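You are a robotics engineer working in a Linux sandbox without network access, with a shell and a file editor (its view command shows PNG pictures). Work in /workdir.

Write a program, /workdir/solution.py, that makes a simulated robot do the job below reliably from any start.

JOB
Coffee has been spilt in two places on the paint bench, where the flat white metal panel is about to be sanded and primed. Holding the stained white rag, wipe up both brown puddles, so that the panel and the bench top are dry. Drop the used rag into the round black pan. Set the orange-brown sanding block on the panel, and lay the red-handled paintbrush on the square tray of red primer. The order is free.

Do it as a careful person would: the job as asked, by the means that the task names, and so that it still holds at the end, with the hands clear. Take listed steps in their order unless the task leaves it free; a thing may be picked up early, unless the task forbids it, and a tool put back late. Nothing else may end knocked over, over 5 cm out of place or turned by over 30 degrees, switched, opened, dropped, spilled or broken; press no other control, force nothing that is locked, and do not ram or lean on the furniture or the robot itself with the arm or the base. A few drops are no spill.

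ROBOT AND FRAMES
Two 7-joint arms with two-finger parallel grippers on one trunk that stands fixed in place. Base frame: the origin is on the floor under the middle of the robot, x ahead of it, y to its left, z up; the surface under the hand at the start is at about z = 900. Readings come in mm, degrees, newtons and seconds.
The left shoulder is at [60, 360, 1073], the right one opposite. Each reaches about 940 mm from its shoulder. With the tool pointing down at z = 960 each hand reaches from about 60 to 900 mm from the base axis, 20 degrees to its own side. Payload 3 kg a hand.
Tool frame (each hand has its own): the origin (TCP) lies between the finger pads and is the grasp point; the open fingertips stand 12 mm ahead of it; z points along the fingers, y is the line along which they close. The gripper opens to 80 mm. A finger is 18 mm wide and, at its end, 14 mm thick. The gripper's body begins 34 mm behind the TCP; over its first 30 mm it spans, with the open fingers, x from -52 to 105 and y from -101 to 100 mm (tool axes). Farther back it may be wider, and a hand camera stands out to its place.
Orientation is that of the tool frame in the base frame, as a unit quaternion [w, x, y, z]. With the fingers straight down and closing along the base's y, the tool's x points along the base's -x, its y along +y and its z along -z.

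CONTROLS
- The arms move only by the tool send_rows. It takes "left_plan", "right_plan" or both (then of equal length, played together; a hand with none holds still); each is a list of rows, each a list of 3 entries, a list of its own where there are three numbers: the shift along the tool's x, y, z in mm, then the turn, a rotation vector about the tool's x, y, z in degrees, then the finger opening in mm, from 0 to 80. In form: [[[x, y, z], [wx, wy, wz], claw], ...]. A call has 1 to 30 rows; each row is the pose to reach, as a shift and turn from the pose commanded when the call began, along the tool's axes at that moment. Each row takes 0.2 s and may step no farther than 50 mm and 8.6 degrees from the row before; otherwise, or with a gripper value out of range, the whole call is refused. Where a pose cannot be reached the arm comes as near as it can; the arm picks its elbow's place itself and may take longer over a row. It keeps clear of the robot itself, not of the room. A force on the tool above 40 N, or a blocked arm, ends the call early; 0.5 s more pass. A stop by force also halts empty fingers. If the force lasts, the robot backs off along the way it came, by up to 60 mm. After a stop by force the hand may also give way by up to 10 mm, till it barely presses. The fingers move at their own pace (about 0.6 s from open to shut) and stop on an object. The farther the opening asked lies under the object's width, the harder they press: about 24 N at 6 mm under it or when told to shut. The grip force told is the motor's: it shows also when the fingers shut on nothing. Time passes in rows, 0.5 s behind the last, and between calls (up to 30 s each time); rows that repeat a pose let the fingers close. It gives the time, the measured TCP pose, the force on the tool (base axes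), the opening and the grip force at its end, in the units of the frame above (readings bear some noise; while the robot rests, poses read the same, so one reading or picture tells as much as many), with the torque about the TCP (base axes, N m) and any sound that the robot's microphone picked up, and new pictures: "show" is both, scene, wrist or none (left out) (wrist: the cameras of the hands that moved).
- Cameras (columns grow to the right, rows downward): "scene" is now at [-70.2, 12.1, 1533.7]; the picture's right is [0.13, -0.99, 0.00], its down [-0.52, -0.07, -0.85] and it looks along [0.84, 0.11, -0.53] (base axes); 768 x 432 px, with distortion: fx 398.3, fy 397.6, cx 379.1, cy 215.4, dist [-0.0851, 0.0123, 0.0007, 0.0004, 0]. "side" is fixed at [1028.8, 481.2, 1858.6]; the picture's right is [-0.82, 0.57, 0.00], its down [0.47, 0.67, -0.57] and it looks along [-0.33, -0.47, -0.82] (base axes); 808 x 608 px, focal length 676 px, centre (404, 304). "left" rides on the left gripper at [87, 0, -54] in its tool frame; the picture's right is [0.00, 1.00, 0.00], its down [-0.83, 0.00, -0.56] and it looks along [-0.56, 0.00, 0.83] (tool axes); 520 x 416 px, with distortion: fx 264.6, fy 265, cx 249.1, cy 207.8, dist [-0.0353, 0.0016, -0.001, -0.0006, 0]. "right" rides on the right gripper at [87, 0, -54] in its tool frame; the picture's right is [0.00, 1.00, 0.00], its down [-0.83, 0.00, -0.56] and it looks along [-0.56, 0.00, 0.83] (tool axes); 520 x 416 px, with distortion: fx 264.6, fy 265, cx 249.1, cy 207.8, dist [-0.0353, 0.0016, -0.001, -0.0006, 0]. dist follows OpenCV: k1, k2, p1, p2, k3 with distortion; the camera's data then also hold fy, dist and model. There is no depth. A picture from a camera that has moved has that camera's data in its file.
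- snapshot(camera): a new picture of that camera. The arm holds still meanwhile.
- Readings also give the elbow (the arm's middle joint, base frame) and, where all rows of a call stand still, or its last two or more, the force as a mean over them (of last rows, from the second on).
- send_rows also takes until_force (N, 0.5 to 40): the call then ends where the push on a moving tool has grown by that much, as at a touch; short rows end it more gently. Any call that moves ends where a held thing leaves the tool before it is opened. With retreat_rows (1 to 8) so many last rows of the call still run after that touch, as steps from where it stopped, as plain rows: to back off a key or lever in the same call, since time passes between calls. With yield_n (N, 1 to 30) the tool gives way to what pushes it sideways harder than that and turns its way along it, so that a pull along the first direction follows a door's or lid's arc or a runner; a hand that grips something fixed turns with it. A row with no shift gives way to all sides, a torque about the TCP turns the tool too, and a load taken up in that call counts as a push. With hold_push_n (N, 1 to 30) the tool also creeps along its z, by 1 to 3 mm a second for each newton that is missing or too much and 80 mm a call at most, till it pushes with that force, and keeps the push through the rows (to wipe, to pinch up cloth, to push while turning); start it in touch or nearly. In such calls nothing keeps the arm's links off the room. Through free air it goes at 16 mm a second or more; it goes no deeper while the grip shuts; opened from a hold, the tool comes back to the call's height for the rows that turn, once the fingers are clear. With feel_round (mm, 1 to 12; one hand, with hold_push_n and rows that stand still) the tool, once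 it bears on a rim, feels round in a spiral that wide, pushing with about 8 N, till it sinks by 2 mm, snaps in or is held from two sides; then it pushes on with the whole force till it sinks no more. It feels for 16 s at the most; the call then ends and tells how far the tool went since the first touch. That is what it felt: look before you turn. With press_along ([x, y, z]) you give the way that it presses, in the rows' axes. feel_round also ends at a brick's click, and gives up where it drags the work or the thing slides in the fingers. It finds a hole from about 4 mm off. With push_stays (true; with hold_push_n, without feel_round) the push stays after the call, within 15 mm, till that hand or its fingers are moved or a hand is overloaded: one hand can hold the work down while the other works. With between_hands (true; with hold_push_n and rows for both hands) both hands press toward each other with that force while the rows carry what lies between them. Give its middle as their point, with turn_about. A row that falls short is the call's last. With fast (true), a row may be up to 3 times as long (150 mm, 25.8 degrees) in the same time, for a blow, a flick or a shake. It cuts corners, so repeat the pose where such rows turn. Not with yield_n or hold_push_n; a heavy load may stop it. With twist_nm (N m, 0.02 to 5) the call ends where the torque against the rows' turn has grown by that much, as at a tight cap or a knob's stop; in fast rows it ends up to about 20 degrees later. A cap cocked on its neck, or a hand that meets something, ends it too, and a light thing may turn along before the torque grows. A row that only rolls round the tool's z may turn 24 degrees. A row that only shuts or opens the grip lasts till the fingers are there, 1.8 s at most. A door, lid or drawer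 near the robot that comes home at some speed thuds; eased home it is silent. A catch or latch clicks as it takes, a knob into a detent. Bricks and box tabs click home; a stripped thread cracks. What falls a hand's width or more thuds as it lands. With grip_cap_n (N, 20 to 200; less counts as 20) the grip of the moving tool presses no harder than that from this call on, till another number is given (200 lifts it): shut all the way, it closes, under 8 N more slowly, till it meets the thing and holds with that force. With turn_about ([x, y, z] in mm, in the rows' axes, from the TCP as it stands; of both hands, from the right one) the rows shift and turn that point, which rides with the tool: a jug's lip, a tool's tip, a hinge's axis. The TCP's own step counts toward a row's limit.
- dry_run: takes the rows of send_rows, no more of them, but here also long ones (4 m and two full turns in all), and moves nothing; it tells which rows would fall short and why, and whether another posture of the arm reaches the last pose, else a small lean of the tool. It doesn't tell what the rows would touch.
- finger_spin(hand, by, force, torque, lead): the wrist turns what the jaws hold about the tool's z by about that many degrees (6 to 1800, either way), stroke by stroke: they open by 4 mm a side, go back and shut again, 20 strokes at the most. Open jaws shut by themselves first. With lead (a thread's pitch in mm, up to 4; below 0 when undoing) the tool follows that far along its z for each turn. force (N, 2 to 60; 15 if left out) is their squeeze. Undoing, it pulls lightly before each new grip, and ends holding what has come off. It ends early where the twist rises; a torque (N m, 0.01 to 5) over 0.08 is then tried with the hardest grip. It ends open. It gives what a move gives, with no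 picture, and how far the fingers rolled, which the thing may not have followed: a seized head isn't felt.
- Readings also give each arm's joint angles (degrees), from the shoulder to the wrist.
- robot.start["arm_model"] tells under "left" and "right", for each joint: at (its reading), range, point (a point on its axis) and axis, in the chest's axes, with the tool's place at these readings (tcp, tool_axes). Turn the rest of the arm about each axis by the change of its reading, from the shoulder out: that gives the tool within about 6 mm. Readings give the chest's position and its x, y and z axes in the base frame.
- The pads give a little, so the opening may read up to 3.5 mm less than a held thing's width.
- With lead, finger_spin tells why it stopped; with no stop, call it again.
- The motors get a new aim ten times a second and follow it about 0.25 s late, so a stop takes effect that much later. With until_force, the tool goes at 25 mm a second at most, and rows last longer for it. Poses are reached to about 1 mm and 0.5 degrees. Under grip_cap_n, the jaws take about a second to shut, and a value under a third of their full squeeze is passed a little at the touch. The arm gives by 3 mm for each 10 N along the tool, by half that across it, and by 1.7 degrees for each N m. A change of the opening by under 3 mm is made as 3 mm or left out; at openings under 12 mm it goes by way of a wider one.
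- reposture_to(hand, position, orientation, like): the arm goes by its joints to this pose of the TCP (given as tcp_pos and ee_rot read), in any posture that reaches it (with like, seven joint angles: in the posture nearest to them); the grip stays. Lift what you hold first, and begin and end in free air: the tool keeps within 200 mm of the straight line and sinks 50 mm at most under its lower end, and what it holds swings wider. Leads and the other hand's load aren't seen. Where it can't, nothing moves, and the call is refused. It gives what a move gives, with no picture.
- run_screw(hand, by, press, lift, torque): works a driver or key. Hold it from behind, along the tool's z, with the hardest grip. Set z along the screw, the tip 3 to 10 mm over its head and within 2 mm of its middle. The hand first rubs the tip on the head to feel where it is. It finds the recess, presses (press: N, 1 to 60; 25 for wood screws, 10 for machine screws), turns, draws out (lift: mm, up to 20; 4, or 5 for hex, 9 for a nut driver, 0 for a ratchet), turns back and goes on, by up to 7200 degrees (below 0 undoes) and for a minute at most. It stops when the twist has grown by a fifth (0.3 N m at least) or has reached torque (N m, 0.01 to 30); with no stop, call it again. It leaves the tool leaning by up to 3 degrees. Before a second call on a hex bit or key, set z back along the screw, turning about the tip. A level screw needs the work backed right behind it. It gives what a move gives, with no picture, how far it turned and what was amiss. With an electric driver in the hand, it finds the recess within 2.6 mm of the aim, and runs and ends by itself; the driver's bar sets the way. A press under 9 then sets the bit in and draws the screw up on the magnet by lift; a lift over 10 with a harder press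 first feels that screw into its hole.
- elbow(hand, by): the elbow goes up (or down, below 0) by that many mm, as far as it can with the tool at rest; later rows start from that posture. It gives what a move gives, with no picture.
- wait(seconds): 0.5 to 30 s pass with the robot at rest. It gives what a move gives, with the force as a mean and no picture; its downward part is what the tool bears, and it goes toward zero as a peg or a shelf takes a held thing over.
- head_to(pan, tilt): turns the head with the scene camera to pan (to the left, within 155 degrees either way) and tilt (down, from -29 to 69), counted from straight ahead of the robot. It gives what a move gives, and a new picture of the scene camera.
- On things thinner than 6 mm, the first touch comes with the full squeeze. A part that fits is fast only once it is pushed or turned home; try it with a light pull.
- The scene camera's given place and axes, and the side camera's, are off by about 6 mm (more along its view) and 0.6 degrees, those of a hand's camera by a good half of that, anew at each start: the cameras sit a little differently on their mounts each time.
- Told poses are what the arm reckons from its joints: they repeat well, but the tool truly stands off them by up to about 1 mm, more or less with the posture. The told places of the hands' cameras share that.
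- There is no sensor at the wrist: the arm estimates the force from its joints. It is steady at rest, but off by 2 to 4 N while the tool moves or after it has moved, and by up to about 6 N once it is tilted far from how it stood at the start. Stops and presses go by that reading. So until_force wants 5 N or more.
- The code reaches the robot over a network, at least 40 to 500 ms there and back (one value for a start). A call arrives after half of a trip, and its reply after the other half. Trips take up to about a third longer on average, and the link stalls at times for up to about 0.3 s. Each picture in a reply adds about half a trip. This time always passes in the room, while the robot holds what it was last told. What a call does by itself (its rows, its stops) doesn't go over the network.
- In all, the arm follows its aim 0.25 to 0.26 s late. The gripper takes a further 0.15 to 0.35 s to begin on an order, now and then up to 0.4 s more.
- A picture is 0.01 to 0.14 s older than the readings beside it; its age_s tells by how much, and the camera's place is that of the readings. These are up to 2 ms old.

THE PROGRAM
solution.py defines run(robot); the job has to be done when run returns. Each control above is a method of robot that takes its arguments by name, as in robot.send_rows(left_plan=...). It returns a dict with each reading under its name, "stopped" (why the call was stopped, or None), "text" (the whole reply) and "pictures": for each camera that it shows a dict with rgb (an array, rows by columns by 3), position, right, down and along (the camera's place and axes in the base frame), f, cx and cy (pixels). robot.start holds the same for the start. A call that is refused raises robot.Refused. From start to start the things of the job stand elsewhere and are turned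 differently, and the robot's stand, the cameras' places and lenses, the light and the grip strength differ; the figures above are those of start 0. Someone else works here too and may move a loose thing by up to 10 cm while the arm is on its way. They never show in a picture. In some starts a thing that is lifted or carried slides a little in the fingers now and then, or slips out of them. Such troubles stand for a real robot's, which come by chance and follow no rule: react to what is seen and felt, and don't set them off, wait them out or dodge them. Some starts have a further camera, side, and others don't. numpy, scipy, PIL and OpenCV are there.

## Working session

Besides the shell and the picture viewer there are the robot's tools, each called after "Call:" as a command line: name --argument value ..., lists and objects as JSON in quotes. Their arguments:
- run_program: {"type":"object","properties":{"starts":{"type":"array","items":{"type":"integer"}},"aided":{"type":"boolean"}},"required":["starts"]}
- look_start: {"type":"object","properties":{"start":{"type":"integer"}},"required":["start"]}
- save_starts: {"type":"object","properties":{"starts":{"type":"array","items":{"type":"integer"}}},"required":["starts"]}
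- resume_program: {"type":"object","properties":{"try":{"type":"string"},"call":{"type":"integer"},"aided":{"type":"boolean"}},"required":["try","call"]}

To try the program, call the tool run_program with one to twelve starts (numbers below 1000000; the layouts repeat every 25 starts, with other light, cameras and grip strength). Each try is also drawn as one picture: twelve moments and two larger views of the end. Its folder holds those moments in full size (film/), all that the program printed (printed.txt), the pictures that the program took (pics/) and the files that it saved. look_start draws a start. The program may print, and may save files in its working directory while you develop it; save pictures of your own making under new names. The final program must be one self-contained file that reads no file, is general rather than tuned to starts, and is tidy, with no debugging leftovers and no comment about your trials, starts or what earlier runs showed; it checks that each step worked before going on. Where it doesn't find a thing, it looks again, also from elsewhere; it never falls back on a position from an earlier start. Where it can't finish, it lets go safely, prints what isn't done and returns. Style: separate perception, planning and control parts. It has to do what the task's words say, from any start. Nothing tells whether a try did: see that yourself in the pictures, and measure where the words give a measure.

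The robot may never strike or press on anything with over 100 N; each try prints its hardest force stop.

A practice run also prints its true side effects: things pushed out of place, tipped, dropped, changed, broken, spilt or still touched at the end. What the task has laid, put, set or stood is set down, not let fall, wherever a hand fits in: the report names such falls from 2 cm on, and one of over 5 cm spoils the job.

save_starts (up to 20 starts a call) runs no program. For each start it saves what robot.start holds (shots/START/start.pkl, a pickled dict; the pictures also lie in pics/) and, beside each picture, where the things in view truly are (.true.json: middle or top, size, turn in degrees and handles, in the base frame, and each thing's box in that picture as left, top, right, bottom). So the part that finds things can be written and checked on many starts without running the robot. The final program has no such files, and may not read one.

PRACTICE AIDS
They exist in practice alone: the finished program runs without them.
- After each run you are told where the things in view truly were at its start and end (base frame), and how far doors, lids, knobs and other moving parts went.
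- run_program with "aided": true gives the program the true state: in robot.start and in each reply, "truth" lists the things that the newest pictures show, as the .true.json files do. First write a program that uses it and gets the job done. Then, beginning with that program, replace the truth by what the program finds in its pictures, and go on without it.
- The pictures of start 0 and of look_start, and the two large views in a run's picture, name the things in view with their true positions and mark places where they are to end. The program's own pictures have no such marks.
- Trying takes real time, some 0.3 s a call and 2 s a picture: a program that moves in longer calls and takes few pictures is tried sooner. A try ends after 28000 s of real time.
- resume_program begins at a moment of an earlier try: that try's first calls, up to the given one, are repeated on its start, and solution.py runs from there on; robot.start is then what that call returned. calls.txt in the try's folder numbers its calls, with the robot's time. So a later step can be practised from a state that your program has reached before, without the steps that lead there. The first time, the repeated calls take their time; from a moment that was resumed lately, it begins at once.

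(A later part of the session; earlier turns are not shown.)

```bash
cd /workdir; wc -l src/*; cat tools/build.sh; cat src/a_geometry.py src/b_view.py
```

```text
  253 src/a_geometry.py
  223 src/b_find.py
   59 src/b_stub.py
  109 src/b_view.py
  442 src/c_planning.py
  128 src/d_control.py
   57 src/dev.py
  399 src/e_job.py
  229 src/e_job_stub.py
   28 src/exp1.py
   23 src/exp2.py
   27 src/exp3.py
   24 src/exp4.py
   15 src/exp5.py
   52 src/explib.py
 2068 total
#!/bin/bash
# usage: build.sh stub|dev|final
cd /workdir
case $1 in
 stub) cat src/a_geometry.py src/b_stub.py src/c_planning.py src/d_control.py src/e_job.py src/dev.py > solution.py;;
 dev) cat src/a_geometry.py src/b_perception.py src/c_planning.py src/d_control.py src/e_job.py src/dev.py > solution.py;;
 final) cat src/a_geometry.py src/b_perception.py src/c_planning.py src/d_control.py src/e_job.py > solution.py;;
esac
"""Wipe up two coffee puddles, bin the rag, and put the paintbrush and the sanding block in place.

Parts: geometry (shared), perception (pictures to things), planning (things to hand poses),
control (hand poses to robot calls) and the job (steps, checks and retries).
Lengths are in mm, angles in degrees and forces in newtons, all in the base frame.
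"""
import itertools
import math
from dataclasses import dataclass, replace

import cv2
import numpy as np
from scipy import ndimage
from scipy.spatial import ConvexHull
from scipy.spatial.transform import Rotation

SIDES = ("left", "right")
BENCH_Z = 900.0


class Trouble(Exception):
    """A step did not go as planned."""


# ======================================================================================
# Geometry
# ======================================================================================

@dataclass(frozen=True)
class Shape:
    """An upright box or cylinder; `extras` are further boxes (length, width, z from, z to)."""
    name: str
    length: float
    width: float
    height: float
    round: bool = False
    extras: tuple = ()

    @property
    def radius(self):
        return (self.length if self.round else math.hypot(self.length, self.width)) / 2

    def outline(self, grow=0.0):
        if self.round:
            return ring(self.length / 2 + grow, 24)
        half = np.array([self.length, self.width]) / 2 + grow
        return half * [[1, 1], [-1, 1], [-1, -1], [1, -1]]


RAG = Shape("rag", 176, 176, 4)
HEAP = Shape("rag", 110, 110, 25, round=True)
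PAN = Shape("pan", 180, 180, 60, round=True)
PANEL = Shape("panel", 240, 160, 12)
TRAY = Shape("tray", 140, 120, 16)
BLOCK = Shape("sanding block", 110, 62, 30)
BRUSH = Shape("paintbrush", 220, 51, 17)
CAN = Shape("paint can", 90, 90, 100, round=True, extras=((100, 100, 0, 108),))
MIXER = Shape("paint mixer", 240, 222, 260, extras=((296, 160, 25, 88), (160, 280, 25, 88), (248, 232, 0, 310)))
FIXTURES = (MIXER, CAN)


@dataclass(frozen=True)
class Thing:
    """A shape at a place: the middle of its underside and the heading of its long axis."""
    shape: Shape
    xy: np.ndarray
    yaw: float = 0.0
    base: float = BENCH_Z

    @property
    def top(self):
        return self.base + self.shape.height

    def to_world(self, local):
        return self.xy + turned(local, self.yaw)

    def to_local(self, xy):
        return turned(np.asarray(xy) - self.xy, -self.yaw)

    def outline(self, grow=0.0):
        return self.to_world(self.shape.outline(grow))

    def corners(self, grow=0.0):
        outline = self.outline(grow)
        return np.vstack([at_height(outline, self.base - grow), at_height(outline, self.top + grow)])

    def distance(self, points):
        """Signed distance from points (..., 3) to the thing."""
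        return solid_distance(self.shape, self.to_local(points[..., :2]), points[..., 2] - self.base)

    def margin(self, xy):
        """How far points (..., 2) lie inside the footprint."""
        return -flat_distance(self.to_local(xy), self.shape.length, self.shape.width, self.shape.round)


@dataclass(frozen=True)
class Puddle:
    centre: np.ndarray
    radius: float


def flat_distance(xy, length, width, is_round):
    if is_round:
        return np.linalg.norm(xy, axis=-1) - length / 2
    dx, dy = np.abs(xy[..., 0]) - length / 2, np.abs(xy[..., 1]) - width / 2
    return np.hypot(np.maximum(dx, 0), np.maximum(dy, 0)) + np.minimum(np.maximum(dx, dy), 0)


def solid_distance(shape, xy, z):
    nearest = np.inf
    for length, width, low, high in ((shape.length, shape.width, 0, shape.height),) + shape.extras:
        flat, upright = flat_distance(xy, length, width, shape.round), np.maximum(z - high, low - z)
        outside = np.hypot(np.maximum(flat, 0), np.maximum(upright, 0))
        nearest = np.minimum(nearest, outside + np.minimum(np.maximum(flat, upright), 0))
    return nearest


def heading(degrees):
    angle = np.radians(degrees)
    return np.stack([np.cos(angle), np.sin(angle)], -1)


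def bearing(xy):
    return np.degrees(np.arctan2(xy[..., 1], xy[..., 0]))


def turned(xy, degrees):
    xy, angle = np.asarray(xy, float), np.radians(degrees)
    cos, sin = np.cos(angle), np.sin(angle)
    return np.stack([cos * xy[..., 0] - sin * xy[..., 1], sin * xy[..., 0] + cos * xy[..., 1]], -1)


def wrapped(degrees, period=360.0):
    return (degrees + period / 2) % period - period / 2


def ring(radius, count):
    return radius * heading(np.arange(count) * 360.0 / count)


def unit(vectors):
    return vectors / np.maximum(np.linalg.norm(vectors, axis=-1, keepdims=True), 1e-9)


def apart(a, b):
    return float(np.linalg.norm(np.asarray(a) - b))


def at_height(xy, z):
    xy = np.asarray(xy, float)
    return np.concatenate([xy, np.broadcast_to(z, xy.shape[:-1])[..., None]], -1)


def combinations(*choices):
    """Every combination of the choices, as one array per choice."""
    return [grid.ravel().astype(float) for grid in np.meshgrid(*choices, indexing="ij")]


# A hand pose is [x, y, z, yaw, lean x, lean y]: the tool points down, is turned by yaw (not
# wrapped, so that it follows the last joint), and then leans its fingers toward (lean x, lean y).
TOOL_DOWN = np.diag([-1.0, 1.0, -1.0])


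def make_poses(position, yaw, lean):
    return np.column_stack([position, yaw, lean])


def tool_axes(poses):
    """Rotation matrices (..., 3, 3) of hand poses (..., 6)."""
    flat = np.asarray(poses, float).reshape(-1, 6)
    zero = np.zeros(len(flat))
    lean = Rotation.from_rotvec(np.column_stack([flat[:, 5], -flat[:, 4], zero]), degrees=True)
    turn = Rotation.from_rotvec(np.column_stack([zero, zero, flat[:, 3]]), degrees=True)
    return ((lean * turn).as_matrix() @ TOOL_DOWN).reshape(np.shape(poses)[:-1] + (3, 3))


def pose_from_axes(position, axes):
    fingers = axes[:, 2]
    lean = unit(fingers[:2]) * math.degrees(math.acos(np.clip(-fingers[2], -1, 1)))
    level = TOOL_DOWN @ tool_axes([0, 0, 0, 0, *lean]).T @ axes @ TOOL_DOWN
    return np.array([*position, bearing(level[:2, 0]), *lean])


def shifted(poses, offset):
    moved = np.array(poses, float)
    moved[..., :3] += offset
    return moved


def raised(poses, height):
    return shifted(poses, [0, 0, height])


def backed_off(poses, distance):
    return shifted(poses, -distance * tool_axes(poses)[..., 2])


# The hand as boxes in its tool frame: (x range, y range, z range).
HAND_BOXES = (((-21, 21), (-101, 101), (-108, -34)),
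              ((74, 110), (-16, 16), (-82, -47)),
              ((21, 80), (-6, 6), (-100, -68)),
              ((-52, -30), (-18, 18), (-84, -44)))
CAMERA_AT = np.array([87.0, 0.0, -54.0])
CAMERA_AXES = np.array([[0, 1, 0], [-0.826, 0, -0.563], [-0.563, 0, 0.826]])


def finger_boxes(opening):
    inner = opening / 2
    return [((-9, 9), (sign * (inner + near), sign * (inner + far)), depth)
            for sign in (-1, 1) for near, far, depth in ((0, 14, (-8, 12)), (7, 27, (-34, -8)))]


def box_points(box, spacing=math.inf):
    """Points along the edges of a box."""
    axes = [np.linspace(low, high, max(1, math.ceil(abs(high - low) / spacing)) + 1) for low, high in box]
    points = np.array(list(itertools.product(*axes)))
    on_face = sum(np.isin(points[:, i], box[i]).astype(int) for i in range(3))
    return points[on_face >= 2]


def tip_drop(poses, opening):
    """How far the lowest corner of the fingers lies under the tool's origin."""
    corners = np.vstack([box_points(box) for box in finger_boxes(opening)])
    return -(tool_axes(poses)[..., 2, :] @ corners.T).min(-1)


@dataclass(frozen=True)
class Load:
    """What a hand holds: its shape, and where the tool sits on it."""
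    shape: Shape
    height: float
    along: float = 0.0
    tilt: float = 0.0
    flip: float = 0.0
    hangs: bool = False

    def place(self, poses):
        """Middle, heading and underside of the load for hand poses (..., 6)."""
        yaw = poses[..., 3] - self.flip
        return poses[..., :2] - self.along * heading(yaw), yaw, poses[..., 2] - self.height

    def thing(self, pose):
        xy, yaw, base = self.place(pose)
        return Thing(self.shape, xy, float(yaw), float(base))


def holding_poses(xy, yaw, base, height, along, tilt, flip):
    """Hand poses that hold a level thing `along` its long axis, tilted about the closing line."""
    yaw, base, height, along, tilt, flip = np.broadcast_arrays(
        np.atleast_1d(yaw), base, height, along, tilt, flip)
    axis = heading(yaw)
    return make_poses(at_height(xy + along[:, None] * axis, base + height), yaw + flip, tilt[:, None] * axis)



# ======================================================================================
# Perception
# ======================================================================================

@dataclass(frozen=True)
class OwnHand:
    """Where a hand, its arm and its load are, so that pictures can be read round them."""
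    position: np.ndarray
    axes: np.ndarray
    opening: float
    shoulder: np.ndarray
    elbow: np.ndarray
    load: Thing = None

    def solids(self):
        """Convex solids, each as its corners."""
        boxes = [box_points(box) for box in list(HAND_BOXES) + finger_boxes(self.opening)]
        solids = [self.position + (box + 3 * np.sign(box - box.mean(0))) @ self.axes.T for box in boxes]
        ball = np.vstack([at_height(ring(math.sqrt(1 - z * z), 8), z) for z in (-0.8, 0, 0.8)])
        hub, flange = (self.position - depth * self.axes[:, 2] for depth in (215, 140))
        for a, b, radius in ((self.shoulder, self.elbow, 85), (self.elbow, hub, 85), (hub, flange, 60)):
            solids += [centre + radius * ball for centre in np.linspace(a, b, 8)]
        return solids + ([self._load_solid()] if self.load else [])

    def _load_solid(self):
        load = self.load
        if not load.shape.round:
            return load.corners(4)
        return np.vstack([at_height(load.xy + ring(radius, 10), z)
                          for radius, z in ((28, load.top), (48, load.top - 40), (42, load.base))])


def ramp(value, low, high):
    return np.clip((value - low) / (high - low), 0, 1)


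def band(value, low, high, soft):
    return np.minimum(ramp(value, low - soft, low), ramp(value, high + soft, high))


def grey_point(chroma):
    """The commonest tint near to neutral: the colour of grey things in this light."""
    centre = np.array([0.05, 0.07])
    for width in (0.15, 0.1, 0.07, 0.07):
        weight = np.exp(-((chroma - centre) ** 2).sum(1) / (2 * width ** 2))
        centre = weight @ chroma / (weight.sum() + 1e-9)
    return centre


class View:
    """One picture, as layers of colour evidence that can be sampled at points in the room."""

    def __init__(self, picture, own_hands):
        self.position = np.array(picture["position"], float)
        self.axes = np.array([picture["right"], picture["down"], picture["along"]], float)
        self.focal = np.array([picture["f"], picture.get("fy", picture["f"])])
        self.centre = np.array([picture["cx"], picture["cy"]])
        self.distortion = picture.get("dist", np.zeros(5))
        self.layers = self._layers(picture["rgb"])
        self.hidden = self.covered(solid for hand in own_hands for solid in hand.solids())
        for layer in self.layers.values():
            layer[self.hidden] = np.nan

    @staticmethod
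    def _layers(rgb):
        smooth = cv2.GaussianBlur(rgb.astype(np.float32), (0, 0), 0.7)
        logs = np.log(smooth + 8)
        chroma = logs[..., :2] - logs[..., 1:]
        chroma -= grey_point(chroma[::4, ::4].reshape(-1, 2)).astype(np.float32)
        hue, strength = bearing(chroma), np.linalg.norm(chroma, axis=-1)
        return {"light": logs.mean(-1) - math.log(128),
                "red": strength * band(hue, -12, 20, 9),
                "orange": strength * band(hue, 27, 48, 7),
                "yellow": strength * band(hue, 55, 78, 10),
                "brown": strength * band(hue, 22, 72, 14)}

    def pixels(self, points):
        """Where points (..., 3) show in the picture; far outside it if they are not before the lens."""
        seen = (points - self.position) @ self.axes.T
        depth = np.maximum(seen[..., 2], 1.0)
        x, y = seen[..., 0] / depth, seen[..., 1] / depth
        k1, k2, p1, p2, k3 = self.distortion
        r2 = np.minimum(x * x + y * y, 3.0)
        gain = 1 + r2 * (k1 + r2 * (k2 + r2 * k3))
        bent = np.stack([x * gain + 2 * p1 * x * y + p2 * (r2 + 2 * x * x),
                         y * gain + 2 * p2 * x * y + p1 * (r2 + 2 * y * y)], -1)
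        return np.clip(bent * self.focal + self.centre, -9000, 9000)

    def covered(self, solids):
        """The pixels in which convex solids show."""
        mask = np.zeros(self.layers["light"].shape, np.uint8)
        for corners in solids:
            ahead = corners[(corners - self.position) @ self.axes[2] > 25]
            if len(ahead) >= 3:
                cv2.fillConvexPoly(mask, cv2.convexHull(np.rint(self.pixels(ahead)).astype(np.int32)), 1)
        return mask.astype(bool)

    def sample(self, layer, points):
        """A layer's values at points (rows, columns, 3); NaN where they are out of sight."""
        image = self.layers[layer] if isinstance(layer, str) else layer.astype(np.float32)
        return cv2.remap(image, self.pixels(points).astype(np.float32), None, cv2.INTER_LINEAR,
                         borderMode=cv2.BORDER_CONSTANT, borderValue=math.nan)

    def grain(self, xy):
        """About how many millimetres of the bench near xy a pixel spans."""
        ray = at_height(xy, BENCH_Z) - self.position
        return float(ray @ ray / max(abs(ray[2]), 50) / self.focal[0])
```

```bash
cd /workdir; cat src/b_find.py src/b_stub.py
```

```text
class Probe:
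    """Samples a view round many trial places (x, y, yaw) of one shape; `gap` is how far beside an edge."""

    def __init__(self, view, places, base, gap):
        self.view, self.base, self.gap = view, base, gap
        self.xy, self.yaw = places[:, None, :2], places[:, None, 2]

    def at(self, layer, local, height):
        return self.view.sample(layer, at_height(self.xy + turned(local, self.yaw), self.base + height))

    def step(self, layer, rim, low, high):
        """Inside minus outside, across the outline that a rim with walls from low to high shows."""
        points, normals = (turned(part, self.yaw) for part in rim)
        points = points + self.xy
        height = self.base + np.where(((self.view.position[:2] - points) * normals).sum(-1) > 0, low, high)
        inner, outer = (self.view.sample(layer, at_height(points + side * self.gap * normals, height))
                        for side in (-1, 1))
        return inner - outer

    def flanks(self, layer, outline, heights):
        """Inside minus outside, across the upright edges that bound a body on the left and on the right."""
        corners = self.xy + turned(outline, self.yaw)
        sight = unit(self.xy - self.view.position[:2])
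        angle = bearing(turned(corners - self.view.position[:2], -bearing(sight)))
        steps = []
        for side, index in ((1, angle.argmax(1)), (-1, angle.argmin(1))):
            corner = np.repeat(corners[np.arange(len(corners)), index][:, None], len(heights), 1)
            outward = side * self.gap * turned(sight, 90)
            inner, outer = (self.view.sample(layer, at_height(corner + way * outward, self.base + np.array(heights)))
                            for way in (-1, 1))
            steps.append(inner - outer)
        return np.hstack(steps)

    def mottle(self, points, height, spacing):
        """How much the light differs between neighbouring points."""
        here = self.at("light", points, height)
        return sum(np.abs(here - self.at("light", points + shift, height)) for shift in spacing * np.eye(2)) / 2


def share(values, least_seen=0.6):
    """The mean of each row's values that are in sight; a row that is mostly hidden counts for less."""
    return np.nansum(values, -1) / np.maximum(np.isfinite(values).sum(-1), least_seen * values.shape[-1])


def lattice(x_range, y_range, columns, rows):
    return np.column_stack(combinations(np.linspace(*x_range, columns), np.linspace(*y_range, rows)))


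def rim_of(corners, spacing):
    """Points along a counter-clockwise polygon, and their outward normals."""
    points, normals = [], []
    for a, b in zip(corners, np.roll(corners, -1, 0)):
        count = max(1, round(apart(a, b) / spacing))
        points.extend(a + np.outer(np.arange(0.5, count) / count, b - a))
        normals.extend([turned(unit(b - a), -90)] * count)
    return np.array(points), np.array(normals)


def mirrored(profile):
    """The counter-clockwise outline of a body with these (x, half width) along its axis."""
    profile = np.array(profile, float)
    return np.vstack([profile * [1, -1], profile[::-1]])


def bright(light):
    return ramp(light, 0.0, 0.25)


def dark(light):
    return ramp(light, -0.3, -0.6)


def panel_match(probe):
    face = np.vstack([lattice(span, (-62, 50), 3, 5) for span in ((-105, -62), (52, 95))])
    edge = share(np.tanh(probe.step("light", rim_of(PANEL.outline(), 18), PANEL.height, PANEL.height) / 0.2))
    plain = ramp(probe.mottle(face, PANEL.height, 12), 0.09, 0.03)
    return 0.6 * edge + 0.4 * share(plain * bright(probe.at("light", face, PANEL.height)))


def rag_match(probe):
    face = lattice((-72, 58), (-72, 58), 7, 7)
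    edge = share(np.tanh(probe.step("light", rim_of(RAG.outline(), 14), 2, 2) / 0.2))
    blotched = ramp(share(np.minimum(probe.mottle(face, 2, 14), 0.3)), 0.05, 0.1)
    grey = share(ramp(probe.at("brown", face, 2) + probe.at("red", face, 2), 0.3, 0.15))
    return (0.6 * edge + 0.4 * share(bright(probe.at("light", face, 2))) * blotched) * ramp(grey, 0.3, 0.9)


def pan_match(probe):
    rim = rim_of(ring(PAN.radius, 36), 30)
    edge = share(np.tanh(-probe.step("light", rim, 0, PAN.height) / 0.25))
    walls = np.hstack([probe.at("light", ring(PAN.radius - 4, 18), height) for height in (15, 45)])
    return 0.65 * edge + 0.35 * share(dark(walls))


def tray_match(probe):
    rim = rim_of(TRAY.outline(-7), 12)
    red, light = (np.tanh(probe.step(layer, rim, 14, 14) / 0.25) for layer in ("red", "light"))
    fill = share(ramp(probe.at("red", lattice((-54, 54), (-44, 44), 6, 5), 14), 0.12, 0.35))
    return 0.6 * share(np.maximum(red, light * ramp(fill, 0.1, 0.4)[:, None])) + 0.4 * fill


def block_match(probe):
    rim, face = rim_of(BLOCK.outline(), 9), lattice((-46, 46), (-22, 22), 6, 4)
    body = share(np.tanh(probe.step("brown", rim, 0, BLOCK.height) / 0.15))
    top = share(np.tanh(probe.step("yellow", rim, 20, BLOCK.height) / 0.15))
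    fill = sum(share(ramp(probe.at(layer, face, BLOCK.height), 0.1, 0.2)) for layer in ("yellow", "brown")) / 2
    return 0.4 * body + 0.25 * top + 0.35 * fill


HANDLE_PROFILE = ((-110, 5), (-100, 12), (-85, 15.5), (-65, 14.5), (-45, 11.5), (-30, 10),
                  (-20, 12.5), (-5, 19), (11, 23))
BRISTLE_PROFILE = ((50, 24), (108, 25))


def brush_match(probe):
    handle = share(np.tanh(probe.step("red", rim_of(mirrored(HANDLE_PROFILE), 9), 8, 10) / 0.25))
    bristles = share(np.tanh(-probe.step("light", rim_of(mirrored(BRISTLE_PROFILE), 12), 5, 13) / 0.25), 0.4)
    red = share(ramp(probe.at("red", lattice((-98, 2), (-5, 5), 8, 2), 14), 0.15, 0.45))
    black = share(dark(probe.at("light", lattice((60, 100), (-15, 15), 3, 3), 13)), 0.4)
    return 0.4 * handle + 0.2 * bristles + 0.25 * red + 0.15 * black


def can_match(probe):
    facing = CAN.radius * heading(np.linspace(-65, 65, 7))
    bands = np.hstack([probe.at("red", facing, height) for height in (8, 18, 82, 90)])
    edge = probe.flanks("red", CAN.outline(), (8, 18, 82, 90))
    lid = probe.at("red", ring(28, 8), CAN.height)
    foot = probe.step("red", (facing, unit(facing)), 2, 2)
    return (0.4 * share(ramp(bands, 0.2, 0.45)) + 0.15 * share(np.tanh(edge / 0.25))
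            + 0.2 * share(np.tanh(foot / 0.25)) + 0.25 * share(ramp(lid, 0.3, 0.1)) * share(ramp(bands, 0.1, 0.3)))


def mixer_match(probe):
    outline = MIXER.outline()
    edge = np.hstack([probe.step("orange", rim_of(outline, 24), 10, MIXER.height),
                      probe.flanks("orange", outline, np.linspace(25, 240, 9))])
    body = np.hstack([probe.at("orange", lattice((-90, 90), (-80, 80), 3, 3), height) for height in (40, 130, 220)])
    return 0.6 * share(np.tanh(edge / 0.15), 0.4) + 0.4 * share(ramp(body, 0.1, 0.25), 0.4)


@dataclass(frozen=True)
class Looks:
    """How a shape is told in a picture: a hint where to try, the match itself, and the yaws that differ."""
    hint: tuple
    match: object
    period: float
    enough: float


LOOKS = {
    PANEL: Looks(("light", 1, 70, 170), panel_match, 180, 0.55),
    RAG: Looks(("light", 1, 70, 140), rag_match, 90, 0.5),
    PAN: Looks(("light", -1, 75, 125), pan_match, 0, 0.6),
    TRAY: Looks(("red", 1, 45, 110), tray_match, 180, 0.55),
    BLOCK: Looks(("yellow", 1, 24, 80), block_match, 180, 0.6),
    BRUSH: Looks(("red", 1, 10, 45), brush_match, 360, 0.5),
    CAN: Looks(("red", 1, 35, 90), can_match, 0, 0.6),
    MIXER: Looks(("orange", 1, 90, 260), mixer_match, 180, 0.55),
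}


class Fitter:
    """Finds the place at which one shape matches one view best."""

    def __init__(self, view, shape, base):
        self.view, self.shape, self.base, self.looks = view, shape, base, LOOKS[shape]

    def match(self, places, gap):
        if self.shape.round:
            places[:, 2] = bearing(self.view.position[:2] - places[:, :2])
        gap = max(gap, 0.9 * self.view.grain(places[:, :2].mean(0)))
        return self.looks.match(Probe(self.view, places, self.base, gap))

    def hints(self, centre, extent, count):
        """Places at which the hint's layer stands out from what is round it."""
        layer, sign, inner, outer = self.looks.hint
        spacing = min(18.0, max(8.0, inner / 2))
        offsets = np.arange(-extent, extent + 1, spacing)
        xy = centre + np.stack(np.meshgrid(offsets, offsets), -1)
        values = sign * self.view.sample(layer, at_height(xy, self.base + 0.6 * self.shape.height))
        seen = np.isfinite(values)

        def mean_within(radius):
            total, weight = (ndimage.uniform_filter(a, 1 + round(1.7 * radius / spacing), mode="constant")
                             for a in (np.where(seen, values, 0.0), seen.astype(float)))
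            return total / np.maximum(weight, 0.05)

        standout = np.where(seen, mean_within(inner) - mean_within(outer), -1.0)
        peaks = (standout == ndimage.maximum_filter(standout, 5)) & (standout > 0.02)
        return xy[peaks][np.argsort(-standout[peaks])[:count]]

    def around(self, xy):
        """The best of a coarse set of places round a hint."""
        stride = np.clip(self.shape.width / 8, 8, 20)
        along = np.arange(-8, 96, 12) if self.shape is BRUSH else stride * np.arange(-3, 4)
        across = stride * (np.arange(-1, 2) if self.shape is BRUSH else np.arange(-3, 4))
        x, y, yaw = combinations(along, across, np.arange(0, max(self.looks.period, 1), 10))
        places = np.column_stack([xy + turned(np.column_stack([x, y]), yaw), yaw])
        scores = self.match(places, 0.9 * stride)
        return places[scores.argmax()], scores.max()

    def refine(self, place, strides=(8, 4, 2, 1)):
        """Climb from a place to the best match near it: (place, score)."""
        moves = np.column_stack(combinations((0, -1, 1), (0, -1, 1), (0,) if self.shape.round else (0, -1, 1)))
        for stride in strides:
            for _ in range(8):
                places = place + moves * stride * [1, 1, math.degrees(1 / self.shape.radius)]
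                scores = self.match(places, stride + (5 if self.shape is RAG else 1.5))
                place = places[scores.argmax()]
                if scores.argmax() == 0:
                    break
        return place, float(self.match(place[None], 9 if self.shape is RAG else 4)[0])

    def best(self, centre, extent, guess=None):
        """The best match within `extent` of the centre: (thing, score)."""
        trials = [self.around(xy) for xy in self.hints(centre, extent, 5 if guess else 9)]
        starts = [place for place, _ in sorted(trials, key=lambda trial: -trial[1])[:3]]
        if guess:
            starts.append(np.array([*guess.xy, guess.yaw]))
        place, score = max(map(self.refine, starts), key=lambda fit: fit[1], default=(np.zeros(3), 0.0))
        return Thing(self.shape, place[:2], float(wrapped(place[2])), self.base), score


NAMES = {'rag': 'shop rag', 'pan': 'oil drain pan', 'panel': 'trailer door patch', 'tray': 'primer tray',
         'sanding block': 'sanding block', 'paintbrush': 'paint brush'}
TRUTH = {}


def OwnHand(*a):
    return a


class View:
    def __init__(self, picture, own):
        self.position = np.array(picture['position'])


class Finder:
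    def __init__(self, world):
        self.world = world
        self.looks = {}
        self.frame = None

    def local(self, x, y):
        p = self.frame
        return p.xy + turned([x - 590, y + 120], p.yaw + 90)

    def find(self, views, shape, near=None):
        if shape is MIXER:
            return Thing(MIXER, self.local(910, 480), self.frame.yaw)
        if shape is CAN:
            return Thing(CAN, self.local(590, 600))
        t = TRUTH.get(NAMES[shape.name])
        if t is None:
            return None
        if shape is RAG:
            c = np.array(t['own_corners'], float)
            xy = np.array(t['centre'][:2])
            if t.get('lies_open', 1) < 0.85:
                return Thing(HEAP, xy, 0.0, self.world.floor(xy))
            return Thing(RAG, xy, float(bearing(c[1] - c[0])), self.world.floor(xy))
        thing = Thing(shape, np.array(t['centre'][:2]), t['yaw'], t['foot_top_z'][0])
        if shape is PANEL and self.frame is None:
            self.frame = thing
        return thing

    def puddles(self, views):
        p = self.world[PANEL]
        return [Puddle(at_height(p.xy, p.top), 33), Puddle(at_height(self.local(790, -20), BENCH_Z), 33)]

    def remains(self, view, puddle):
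        key = puddle.centre[2] > BENCH_Z
        self.looks[key] = self.looks.get(key, 0) + 1
        return [self.puddles([])[0 if key else 1]] if self.looks[key] == 1 else []

    def holds_rag(self, view, pan):
        return pan.margin(np.array(TRUTH['shop rag']['centre'][:2])) > 10

    def has_moved(self, views, thing):
        return apart(self.find(views, thing.shape).xy, thing.xy) > 15
```

```bash
cd /workdir; cat src/e_job.py src/dev.py
```

```text
# ======================================================================================
# The job
# ======================================================================================

OPEN = 80.0
PINCH_OPENING = 60.0
HOVER = 30.0
TRIES = 4


@dataclass(frozen=True)
class Errand:
    """A thing to be set on another."""
    shape: Shape
    onto: Shape
    grips: tuple
    widths: tuple
    least_margin: float


BLOCK_ERRAND = Errand(BLOCK, PANEL, block_grips(), (54, 67), 45)
BRUSH_ERRAND = Errand(BRUSH, TRAY, brush_grips(), (18, 57), 28)


class Job:
    def __init__(self, robot):
        self.rig = Rig(robot)
        self.hands = [Hand(self.rig, Arm(side, robot.start)) for side in SIDES]
        self.world = World([place[:2] for hand in self.hands for place in (hand.arm.shoulder, hand.arm.rest_pose())])
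        for hand in self.hands:
            self.world.clear_way_to(hand.pose[:2])
        self.finder = Finder(self.world)
        self.taken_from = {}
        self.pinches = 0
        self.dry = False

    # ---- Getting about ----

    def planner(self, hand):
        return Planner(hand.arm, self.world)

    def go(self, hand, goal):
        route = self.planner(hand).route(hand.pose, goal, hand.asked, hand.load)
        hand.move(route, step=35.0 if hand.load is None else 25.0)

    def park(self, hand):
        if hand.load is None and apart(hand.pose[:3], hand.arm.rest_pose()[:3]) > 20:
            self.go(hand, hand.arm.rest_pose())

    def hand_for(self, places):
        """The hand that is loaded, or else the one nearest to the places; the other gets out of its way."""
        chosen = min(self.hands, key=lambda hand: (hand.load is None, max(hand.arm.span(xy) for xy in places)))
        for hand in self.hands:
            if hand is not chosen:
                self.park(hand)
        return chosen

    # ---- Looking ----

    def view(self, picture):
        own = [OwnHand(*self.rig.tool(hand.side), hand.width, hand.arm.shoulder, hand.elbow,
                       hand.load and hand.load.thing(hand.pose)) for hand in self.hands]
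        return View(picture, own)

    def hand_view(self, hand):
        return self.view(self.rig.picture(hand.side))

    def look(self, hand, target, radius, earlier=()):
        """A picture of the disc round `target`, from another place than the earlier views."""
        avoid = [view.position for view in earlier]
        self.go(hand, self.planner(hand).viewpoint(hand.pose, target, radius, hand.asked, hand.load, avoid))
        return self.hand_view(hand)

    def survey(self, shapes):
        """Look over the bench with the hands out of the way; returns the views and the shapes not seen."""
        for hand in self.hands:
            self.park(hand)
        views = [self.view(self.rig.turn_head(pan, 38)) for pan in (38, -22, 8)]
        views += [self.hand_view(hand) for hand in self.hands]
        return views, [shape for shape in shapes if not self.sight(views, shape)]

    def sight(self, views, shape, near=None):
        thing = self.finder.find(views, shape, near)
        if thing:
            self.world.note(thing)
        return thing

    def search(self, shapes, puddles=0):
        """Survey the bench, then look at it from nearer by as long as something is missing."""
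        views, missing = self.survey(shapes)
        closer = []
        places = [thing.xy for thing in self.world.things.values() if thing.shape not in FIXTURES]
        while True:
            if puddles and PANEL in self.world:
                self.world.note_puddles(self.finder.puddles(views + closer))
            if not places or not missing and len(self.world.puddles) >= puddles:
                return missing
            place = places.pop() if closer else np.mean(places, axis=0)
            try:
                closer.append(self.look(self.hand_for([place]), at_height(place, BENCH_Z), 190, closer))
            except Trouble as trouble:
                print(trouble)
                self.recover()
                places = places[:-1]
                continue
            missing = [shape for shape in missing if not self.sight(closer[-1:], shape)]

    def known(self, shape):
        if shape not in self.world and self.search([shape]):
            raise Trouble(f"the {shape.name} is nowhere to be seen")
        return self.world[shape]

    def locate(self, hand, shape):
        """Measure a thing from near by, looking from elsewhere if it isn't seen or has moved."""
        views = []
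        for _ in range(TRIES + 1):
            last = self.known(shape)
            views.append(self.look(hand, at_height(last.xy, last.top), last.shape.radius + 15, views))
            thing = self.sight(views[-1:], shape, last)
            if thing and apart(thing.xy, last.xy) < 45:
                return thing
            if not thing and len(views) >= 2:
                self.world.forget(shape)
        raise Trouble(f"the {shape.name} cannot be made out")

    def approach(self, hand, shape, plan):
        """Bring the hand before the pose that `plan` gives for the thing, till a last look confirms it."""
        thing = self.world[shape]
        pose, outcome = plan(thing)
        for _ in range(TRIES):
            self.go(hand, backed_off(pose, APPROACH))
            thing = self.sight([self.hand_view(hand)], shape, thing) or self.locate(hand, shape)
            pose, outcome = plan(thing)
            if travel(backed_off(pose, APPROACH), hand.pose) < 0.022:
                return pose, outcome
        raise Trouble(f"the {shape.name} does not stay in place")

    # ---- The rag ----

    def take_rag(self, hand):
        self.locate(hand, RAG)
        hand.asked = PINCH_OPENING
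        pose, load = self.approach(hand, RAG, lambda rag: self.planner(hand).pinch(hand.pose, rag, PINCH_OPENING))
        idle = hand.land(pose)
        press = hand.pressing(min(12 + 3 * self.pinches, 18) + idle)
        self.pinches += 1
        hand.stay(3, **press)
        hand.grip(0, rows=8, **press)
        hand.follow(backed_off(hand.pose, 4), step=2.0, settle=4)
        self.lifted(hand, load)
        hand.move(backed_off(hand.pose, 30), step=10.0)
        hand.move(self.planner(hand).hoist(hand.pose, load), step=20.0)

    def lifted(self, hand, load):
        self.taken_from[hand.side] = self.world[load.shape]
        self.world.forget(load.shape)
        hand.load = load

    def wipe(self, hand, puddle):
        """Lay the rag on a puddle and rub it round, pressing so lightly that the panel stays put."""
        panel = self.world[PANEL] if puddle.centre[2] > BENCH_Z else None
        loops = wiping_loops(puddle.centre[:2], np.clip(puddle.radius + 5, 30, 55), panel)
        points = at_height(np.vstack([puddle.centre[:2], loops[2][::2]]), puddle.centre[2] + 6)
        points = np.vstack([points, points[0] + [0, 0, hand.load.height]])
        low = self.planner(hand).reach(hand.pose, points, 0, hand.load, (PANEL,), tip=True)[0]
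        self.go(hand, raised(low, hand.load.height))
        idle = hand.lift_force
        hand.move(raised(low, 45), step=10.0)
        hand.feel(raised(low, 5), 7)
        hand.stay(5)
        gap = max(5.0, hand.pose[2] - low[2])
        for loop in loops:
            poses = np.tile(raised(low, gap), (len(loop) + 1, 1))
            poses[:, :2] = np.vstack([loop, loop[:1]])
            hand.move(poses, step=12.0)
            push = hand.lift_force - idle
            gap = gap + 1.5 if push > 4 else gap if push > 2.5 else max(-0.5, gap - max(2.5, gap / 2))
        hand.move(raised(low, hand.load.height + 10), step=18.0)

    def wet_spots(self, hand, puddle):
        """What is left of a puddle, as seen from near by."""
        views = []
        for _ in range(TRIES):
            views.append(self.look(hand, puddle.centre, 80, views))
            if puddle.centre[2] > BENCH_Z:
                self.sight(views[-1:], PANEL, self.world[PANEL])
            spots = self.finder.remains(views[-1], puddle)
            if spots is not None:
                return spots
        raise Trouble("a puddle's place cannot be seen")

    def wipe_up(self):
        self.known(PANEL)
        places = [puddle.centre[:2] for puddle in self.world.puddles] + [self.known(PAN).xy]
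        if not any(hand.load for hand in self.hands):
            places.append(self.known(RAG).xy)
        hand = self.hand_for(places)
        if hand.load is None:
            self.take_rag(hand)
        while self.world.puddles:
            puddle = self.world.puddles[0]
            spots = self.wet_spots(hand, puddle) or [puddle]
            for _ in range(TRIES):
                puddle = spots[0]
                self.world.note_puddles([puddle] + self.world.puddles[1:])
                self.wipe(hand, puddle)
                spots = self.wet_spots(hand, puddle)
                if not spots:
                    break
            else:
                raise Trouble("a stain does not come off")
            self.world.puddles.pop(0)

    def bin_rag(self):
        places = [self.known(PAN).xy]
        if not any(hand.load for hand in self.hands):
            places.append(self.known(RAG).xy)
        hand = self.hand_for(places)
        if hand.load is None:
            self.take_rag(hand)
        pan = self.locate(hand, PAN)
        for _ in range(TRIES):
            heights = pan.top + np.array([5, hand.load.height + 15])
            low, high = self.planner(hand).reach(hand.pose, at_height([pan.xy] * 2, heights), 70, hand.load, (PAN,))
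            self.go(hand, high)
            seen = self.sight([self.hand_view(hand)], PAN, pan) or pan
            if apart(seen.xy, pan.xy) < 15:
                break
            pan = self.locate(hand, PAN)
        hand.move(low, step=12.0)
        hand.grip(70, rows=6)
        hand.load = None
        hand.move(high, step=20.0)
        hand.asked = OPEN
        views = []
        for _ in range(2):
            views.append(self.look(hand, at_height(pan.xy, pan.base + 20), PAN.radius + 50, views))
            if self.finder.holds_rag(views[-1], self.sight(views[-1:], PAN, pan) or pan):
                return
        raise Trouble("the rag is not in the pan")

    # ---- The block and the brush ----

    def draw_nearer(self, hand, errand):
        """Slide a thing that is out of reach, or hemmed in, with the fingertips on its top."""
        def plan(thing):
            return self.planner(hand).slide(hand.pose, thing, self.world[errand.onto], errand.grips, OPEN)

        plan(self.world[errand.shape])
        hand.asked = 0.0
        pose, shift = self.approach(hand, errand.shape, plan)
        press = hand.pressing(6 + hand.land(pose))
        if abs(hand.pose[2] - pose[2]) > 5:
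            raise Trouble(f"the fingertips missed the {errand.shape.name}")
        hand.stay(3, **press)
        hand.follow(shifted(hand.pose, [*shift, 0]), step=8.0, **press)
        thing = self.world[errand.shape]
        self.world.note(replace(thing, xy=thing.xy + hand.pose[:2] - pose[:2]))
        hand.move(raised(hand.pose, 25), step=12.0)
        hand.asked = OPEN

    def pick_up(self, hand, errand):
        def plan(thing):
            return self.planner(hand).grasp(hand.pose, thing, self.world[errand.onto], errand.grips, OPEN)

        hand.asked = OPEN
        self.locate(hand, errand.onto)
        for _ in range(TRIES - 1):
            thing = self.locate(hand, errand.shape)
            if self.planner(hand).within_easy_reach(hand.pose, thing, self.world[errand.onto], errand.grips, OPEN):
                break
            self.draw_nearer(hand, errand)
        else:
            self.locate(hand, errand.shape)
        pose, load = self.approach(hand, errand.shape, lambda thing: plan(thing)[:2])
        hand.move(backed_off(pose, 55))
        if hand.feel(pose, 8) > 5:
            raise Trouble(f"the fingers did not get round the {errand.shape.name}")
        hand.grip(0, rows=5)
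        if not errand.widths[0] <= hand.width <= errand.widths[1]:
            raise Trouble(f"the grip on the {errand.shape.name} is amiss")
        self.lifted(hand, load)
        hand.move(backed_off(hand.pose, HOVER / math.cos(math.radians(load.tilt))), step=10.0)

    def set_down(self, hand, goal):
        """Lower the load till it rests, open, and draw the hand back."""
        if hand.feel(raised(goal, -6), 6) < 1 and hand.feel(raised(goal, -22), 6) < 1 and not hand.load.hangs:
            raise Trouble(f"the {hand.load.shape.name} finds nothing to rest on")
        load, pose = hand.load, hand.pose
        hand.grip(OPEN, rows=4)
        hand.load = None
        self.note_fallen(load, pose)
        hand.move(backed_off(hand.pose, APPROACH), step=20.0)

    def is_done(self, hand, errand):
        support = self.locate(hand, errand.onto)
        return support.margin(self.locate(hand, errand.shape).xy) >= errand.least_margin

    def put(self, errand):
        places = [self.known(errand.onto).xy]
        if not any(hand.load for hand in self.hands):
            places.append(self.known(errand.shape).xy)
        hand = self.hand_for(places)
        if hand.load is None:
            self.pick_up(hand, errand)
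        for _ in range(TRIES):
            support = self.world[errand.onto]
            goal = self.planner(hand).placing(hand.pose, hand.load, support, OPEN)
            self.go(hand, raised(goal, HOVER))
            views = [self.hand_view(hand), self.view(self.rig.picture("scene"))]
            if not self.finder.has_moved(views, support) or not self.sight(views, errand.onto, support):
                break
        self.set_down(hand, goal)
        if not self.is_done(hand, errand):
            raise Trouble(f"the {errand.shape.name} is not on the {errand.onto.name}")

    # ---- Setbacks ----

    def note_fallen(self, load, pose):
        xy, yaw, _ = load.place(pose)
        self.world.note(Thing(HEAP if load.hangs else load.shape, xy, float(yaw), self.world.floor(xy)))

    def recover(self):
        """After a setback: note what has slipped, and get the empty hands clear of the bench."""
        for hand in self.hands:
            if hand.load is not None and not hand.holding:
                self.note_fallen(hand.load, hand.pose)
                hand.load = None
            if hand.load is None and hand.width > 5:
                hand.grip(OPEN, rows=4)
            clear = BENCH_Z + (hand.load.height + HOVER if hand.load else APPROACH)
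            if hand.pose[2] < clear:
                hand.follow(backed_off(hand.pose, clear - hand.pose[2]), step=12.0)
            if hand.load is None:
                hand.asked = OPEN

    def let_go(self):
        """Put back what a hand still holds, or else set it down where the hand is."""
        for hand in self.hands:
            if hand.load is None:
                continue
            origin = self.taken_from[hand.side]
            try:
                goal = self.planner(hand).returning(hand.pose, hand.load, origin, OPEN)
                self.go(hand, raised(goal, max(HOVER, hand.load.height * hand.load.hangs)))
            except Trouble as trouble:
                print(trouble)
                goal = hand.pose
                goal[2] = BENCH_Z + (25 if hand.load.hangs else hand.load.height)
            self.set_down(hand, goal)

    def attempt(self, step, *arguments, tries=TRIES):
        """Do a step, trying anew after each setback; tells whether it worked."""
        for _ in range(tries):
            try:
                step(*arguments)
                return True
            except Trouble as trouble:
                print("Setback:", trouble)
                try:
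                    self.recover()
                except Trouble as further:
                    print("Setback:", further)
        return False

    # ---- The whole job ----

    def begin(self):
        for hand in self.hands:
            hand.move(hand.arm.rest_pose())
        self.search([PANEL, TRAY, PAN, RAG, BLOCK, BRUSH, *FIXTURES], puddles=2)

    def work(self):
        """Do the steps; returns what is left undone."""
        self.attempt(self.begin)
        undone = []
        found = len(self.world.puddles)
        if not (self.attempt(self.wipe_up, tries=6) and found >= 2):
            undone.append("the puddles are not both wiped up")
        if not self.attempt(self.bin_rag):
            undone.append("the rag is not in the pan")
        errands = [BLOCK_ERRAND, BRUSH_ERRAND]
        for tries in (1, TRIES, TRIES):
            for errand in list(errands):
                self.attempt(self.let_go)
                if self.attempt(self.put, errand, tries=tries):
                    errands = [other for other in errands if other is not errand]
        undone += [f"the {errand.shape.name} is not on the {errand.onto.name}" for errand in errands]
        self.attempt(self.let_go)
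        for hand in self.hands:
            self.attempt(self.park, hand)
        return undone


def run(robot):
    undone = Job(robot).work()
    print("Not done: " + "; ".join(undone) if undone else "The job is done.")


def hook(job):
    import pickle, sys
    rig = job.rig
    log = []
    plain = rig.call
    truths = globals().setdefault('TRUTH', {})
    truths.clear()
    last = {}

    def record(reply):
        for t in reply.get('truth', []) or []:
            truths[t['name']] = t
        frames, f = [], sys._getframe()
        while f:
            if isinstance(f.f_locals.get('self'), Job):
                shape = f.f_locals.get('shape')
                frames.append(f.f_code.co_name + (':' + shape.name if isinstance(shape, Shape) else ''))
            f = f.f_back
        tag = '/'.join(n for n in frames[::-1] if n not in ('work', 'attempt', 'hand_view', 'look'))
        for cam, pic in (reply.get('pictures') or {}).items():
            pic = dict(pic)
            if 'rgb' in pic:
                pic['png'] = cv2.imencode('.png', pic.pop('rgb')[..., ::-1])[1].tobytes()
            log.append(dict(cam=cam, tag=tag, pic=pic, truths=dict(truths), now=[t['name'] for t in reply.get('truth', []) or []],
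                            readings={k: v for k, v in rig.readings.items() if k not in ('pictures', 'truth', 'text')},
                            world={n: dict(vars(t), shape=vars(t.shape)) for n, t in job.world.things.items()},
                            loads={h.side: None if h.load is None else dict(vars(h.load), shape=vars(h.load.shape)) for h in job.hands}))
            for t in reply.get('truth', []) or []:
                c = np.array(t['centre']) if 'centre' in t else None
                held = any(h.load is not None for h in job.hands)
                if c is not None and t['name'] in last and not held and apart(c, last[t['name']]) > 12 and 'put' not in tag[-3:] and 'is_done' not in tag and not tag.endswith('bin_rag'):
                    print('  [moved]', reply.get('clock'), tag, t['name'], last[t['name']], c)
                if c is not None:
                    last[t['name']] = c

    def call(method, **arguments):
        reply = plain(method, **arguments)
        if reply.get('stopped') and 'as much as was asked' not in reply['stopped']:
            print('  [stop]', reply.get('clock'), reply['stopped'][:150])
        record(reply)
        return reply

    rig.call = call
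    record(rig.robot.start)
    job.dump = lambda: pickle.dump(log, open('log.pkl', 'wb'))


def run(robot):
    np.set_printoptions(suppress=True, precision=1)
    job = Job(robot)
    hook(job)
    try:
        print('UNDONE', job.work(), job.rig.readings.get('clock'))
    finally:
        job.dump()
```

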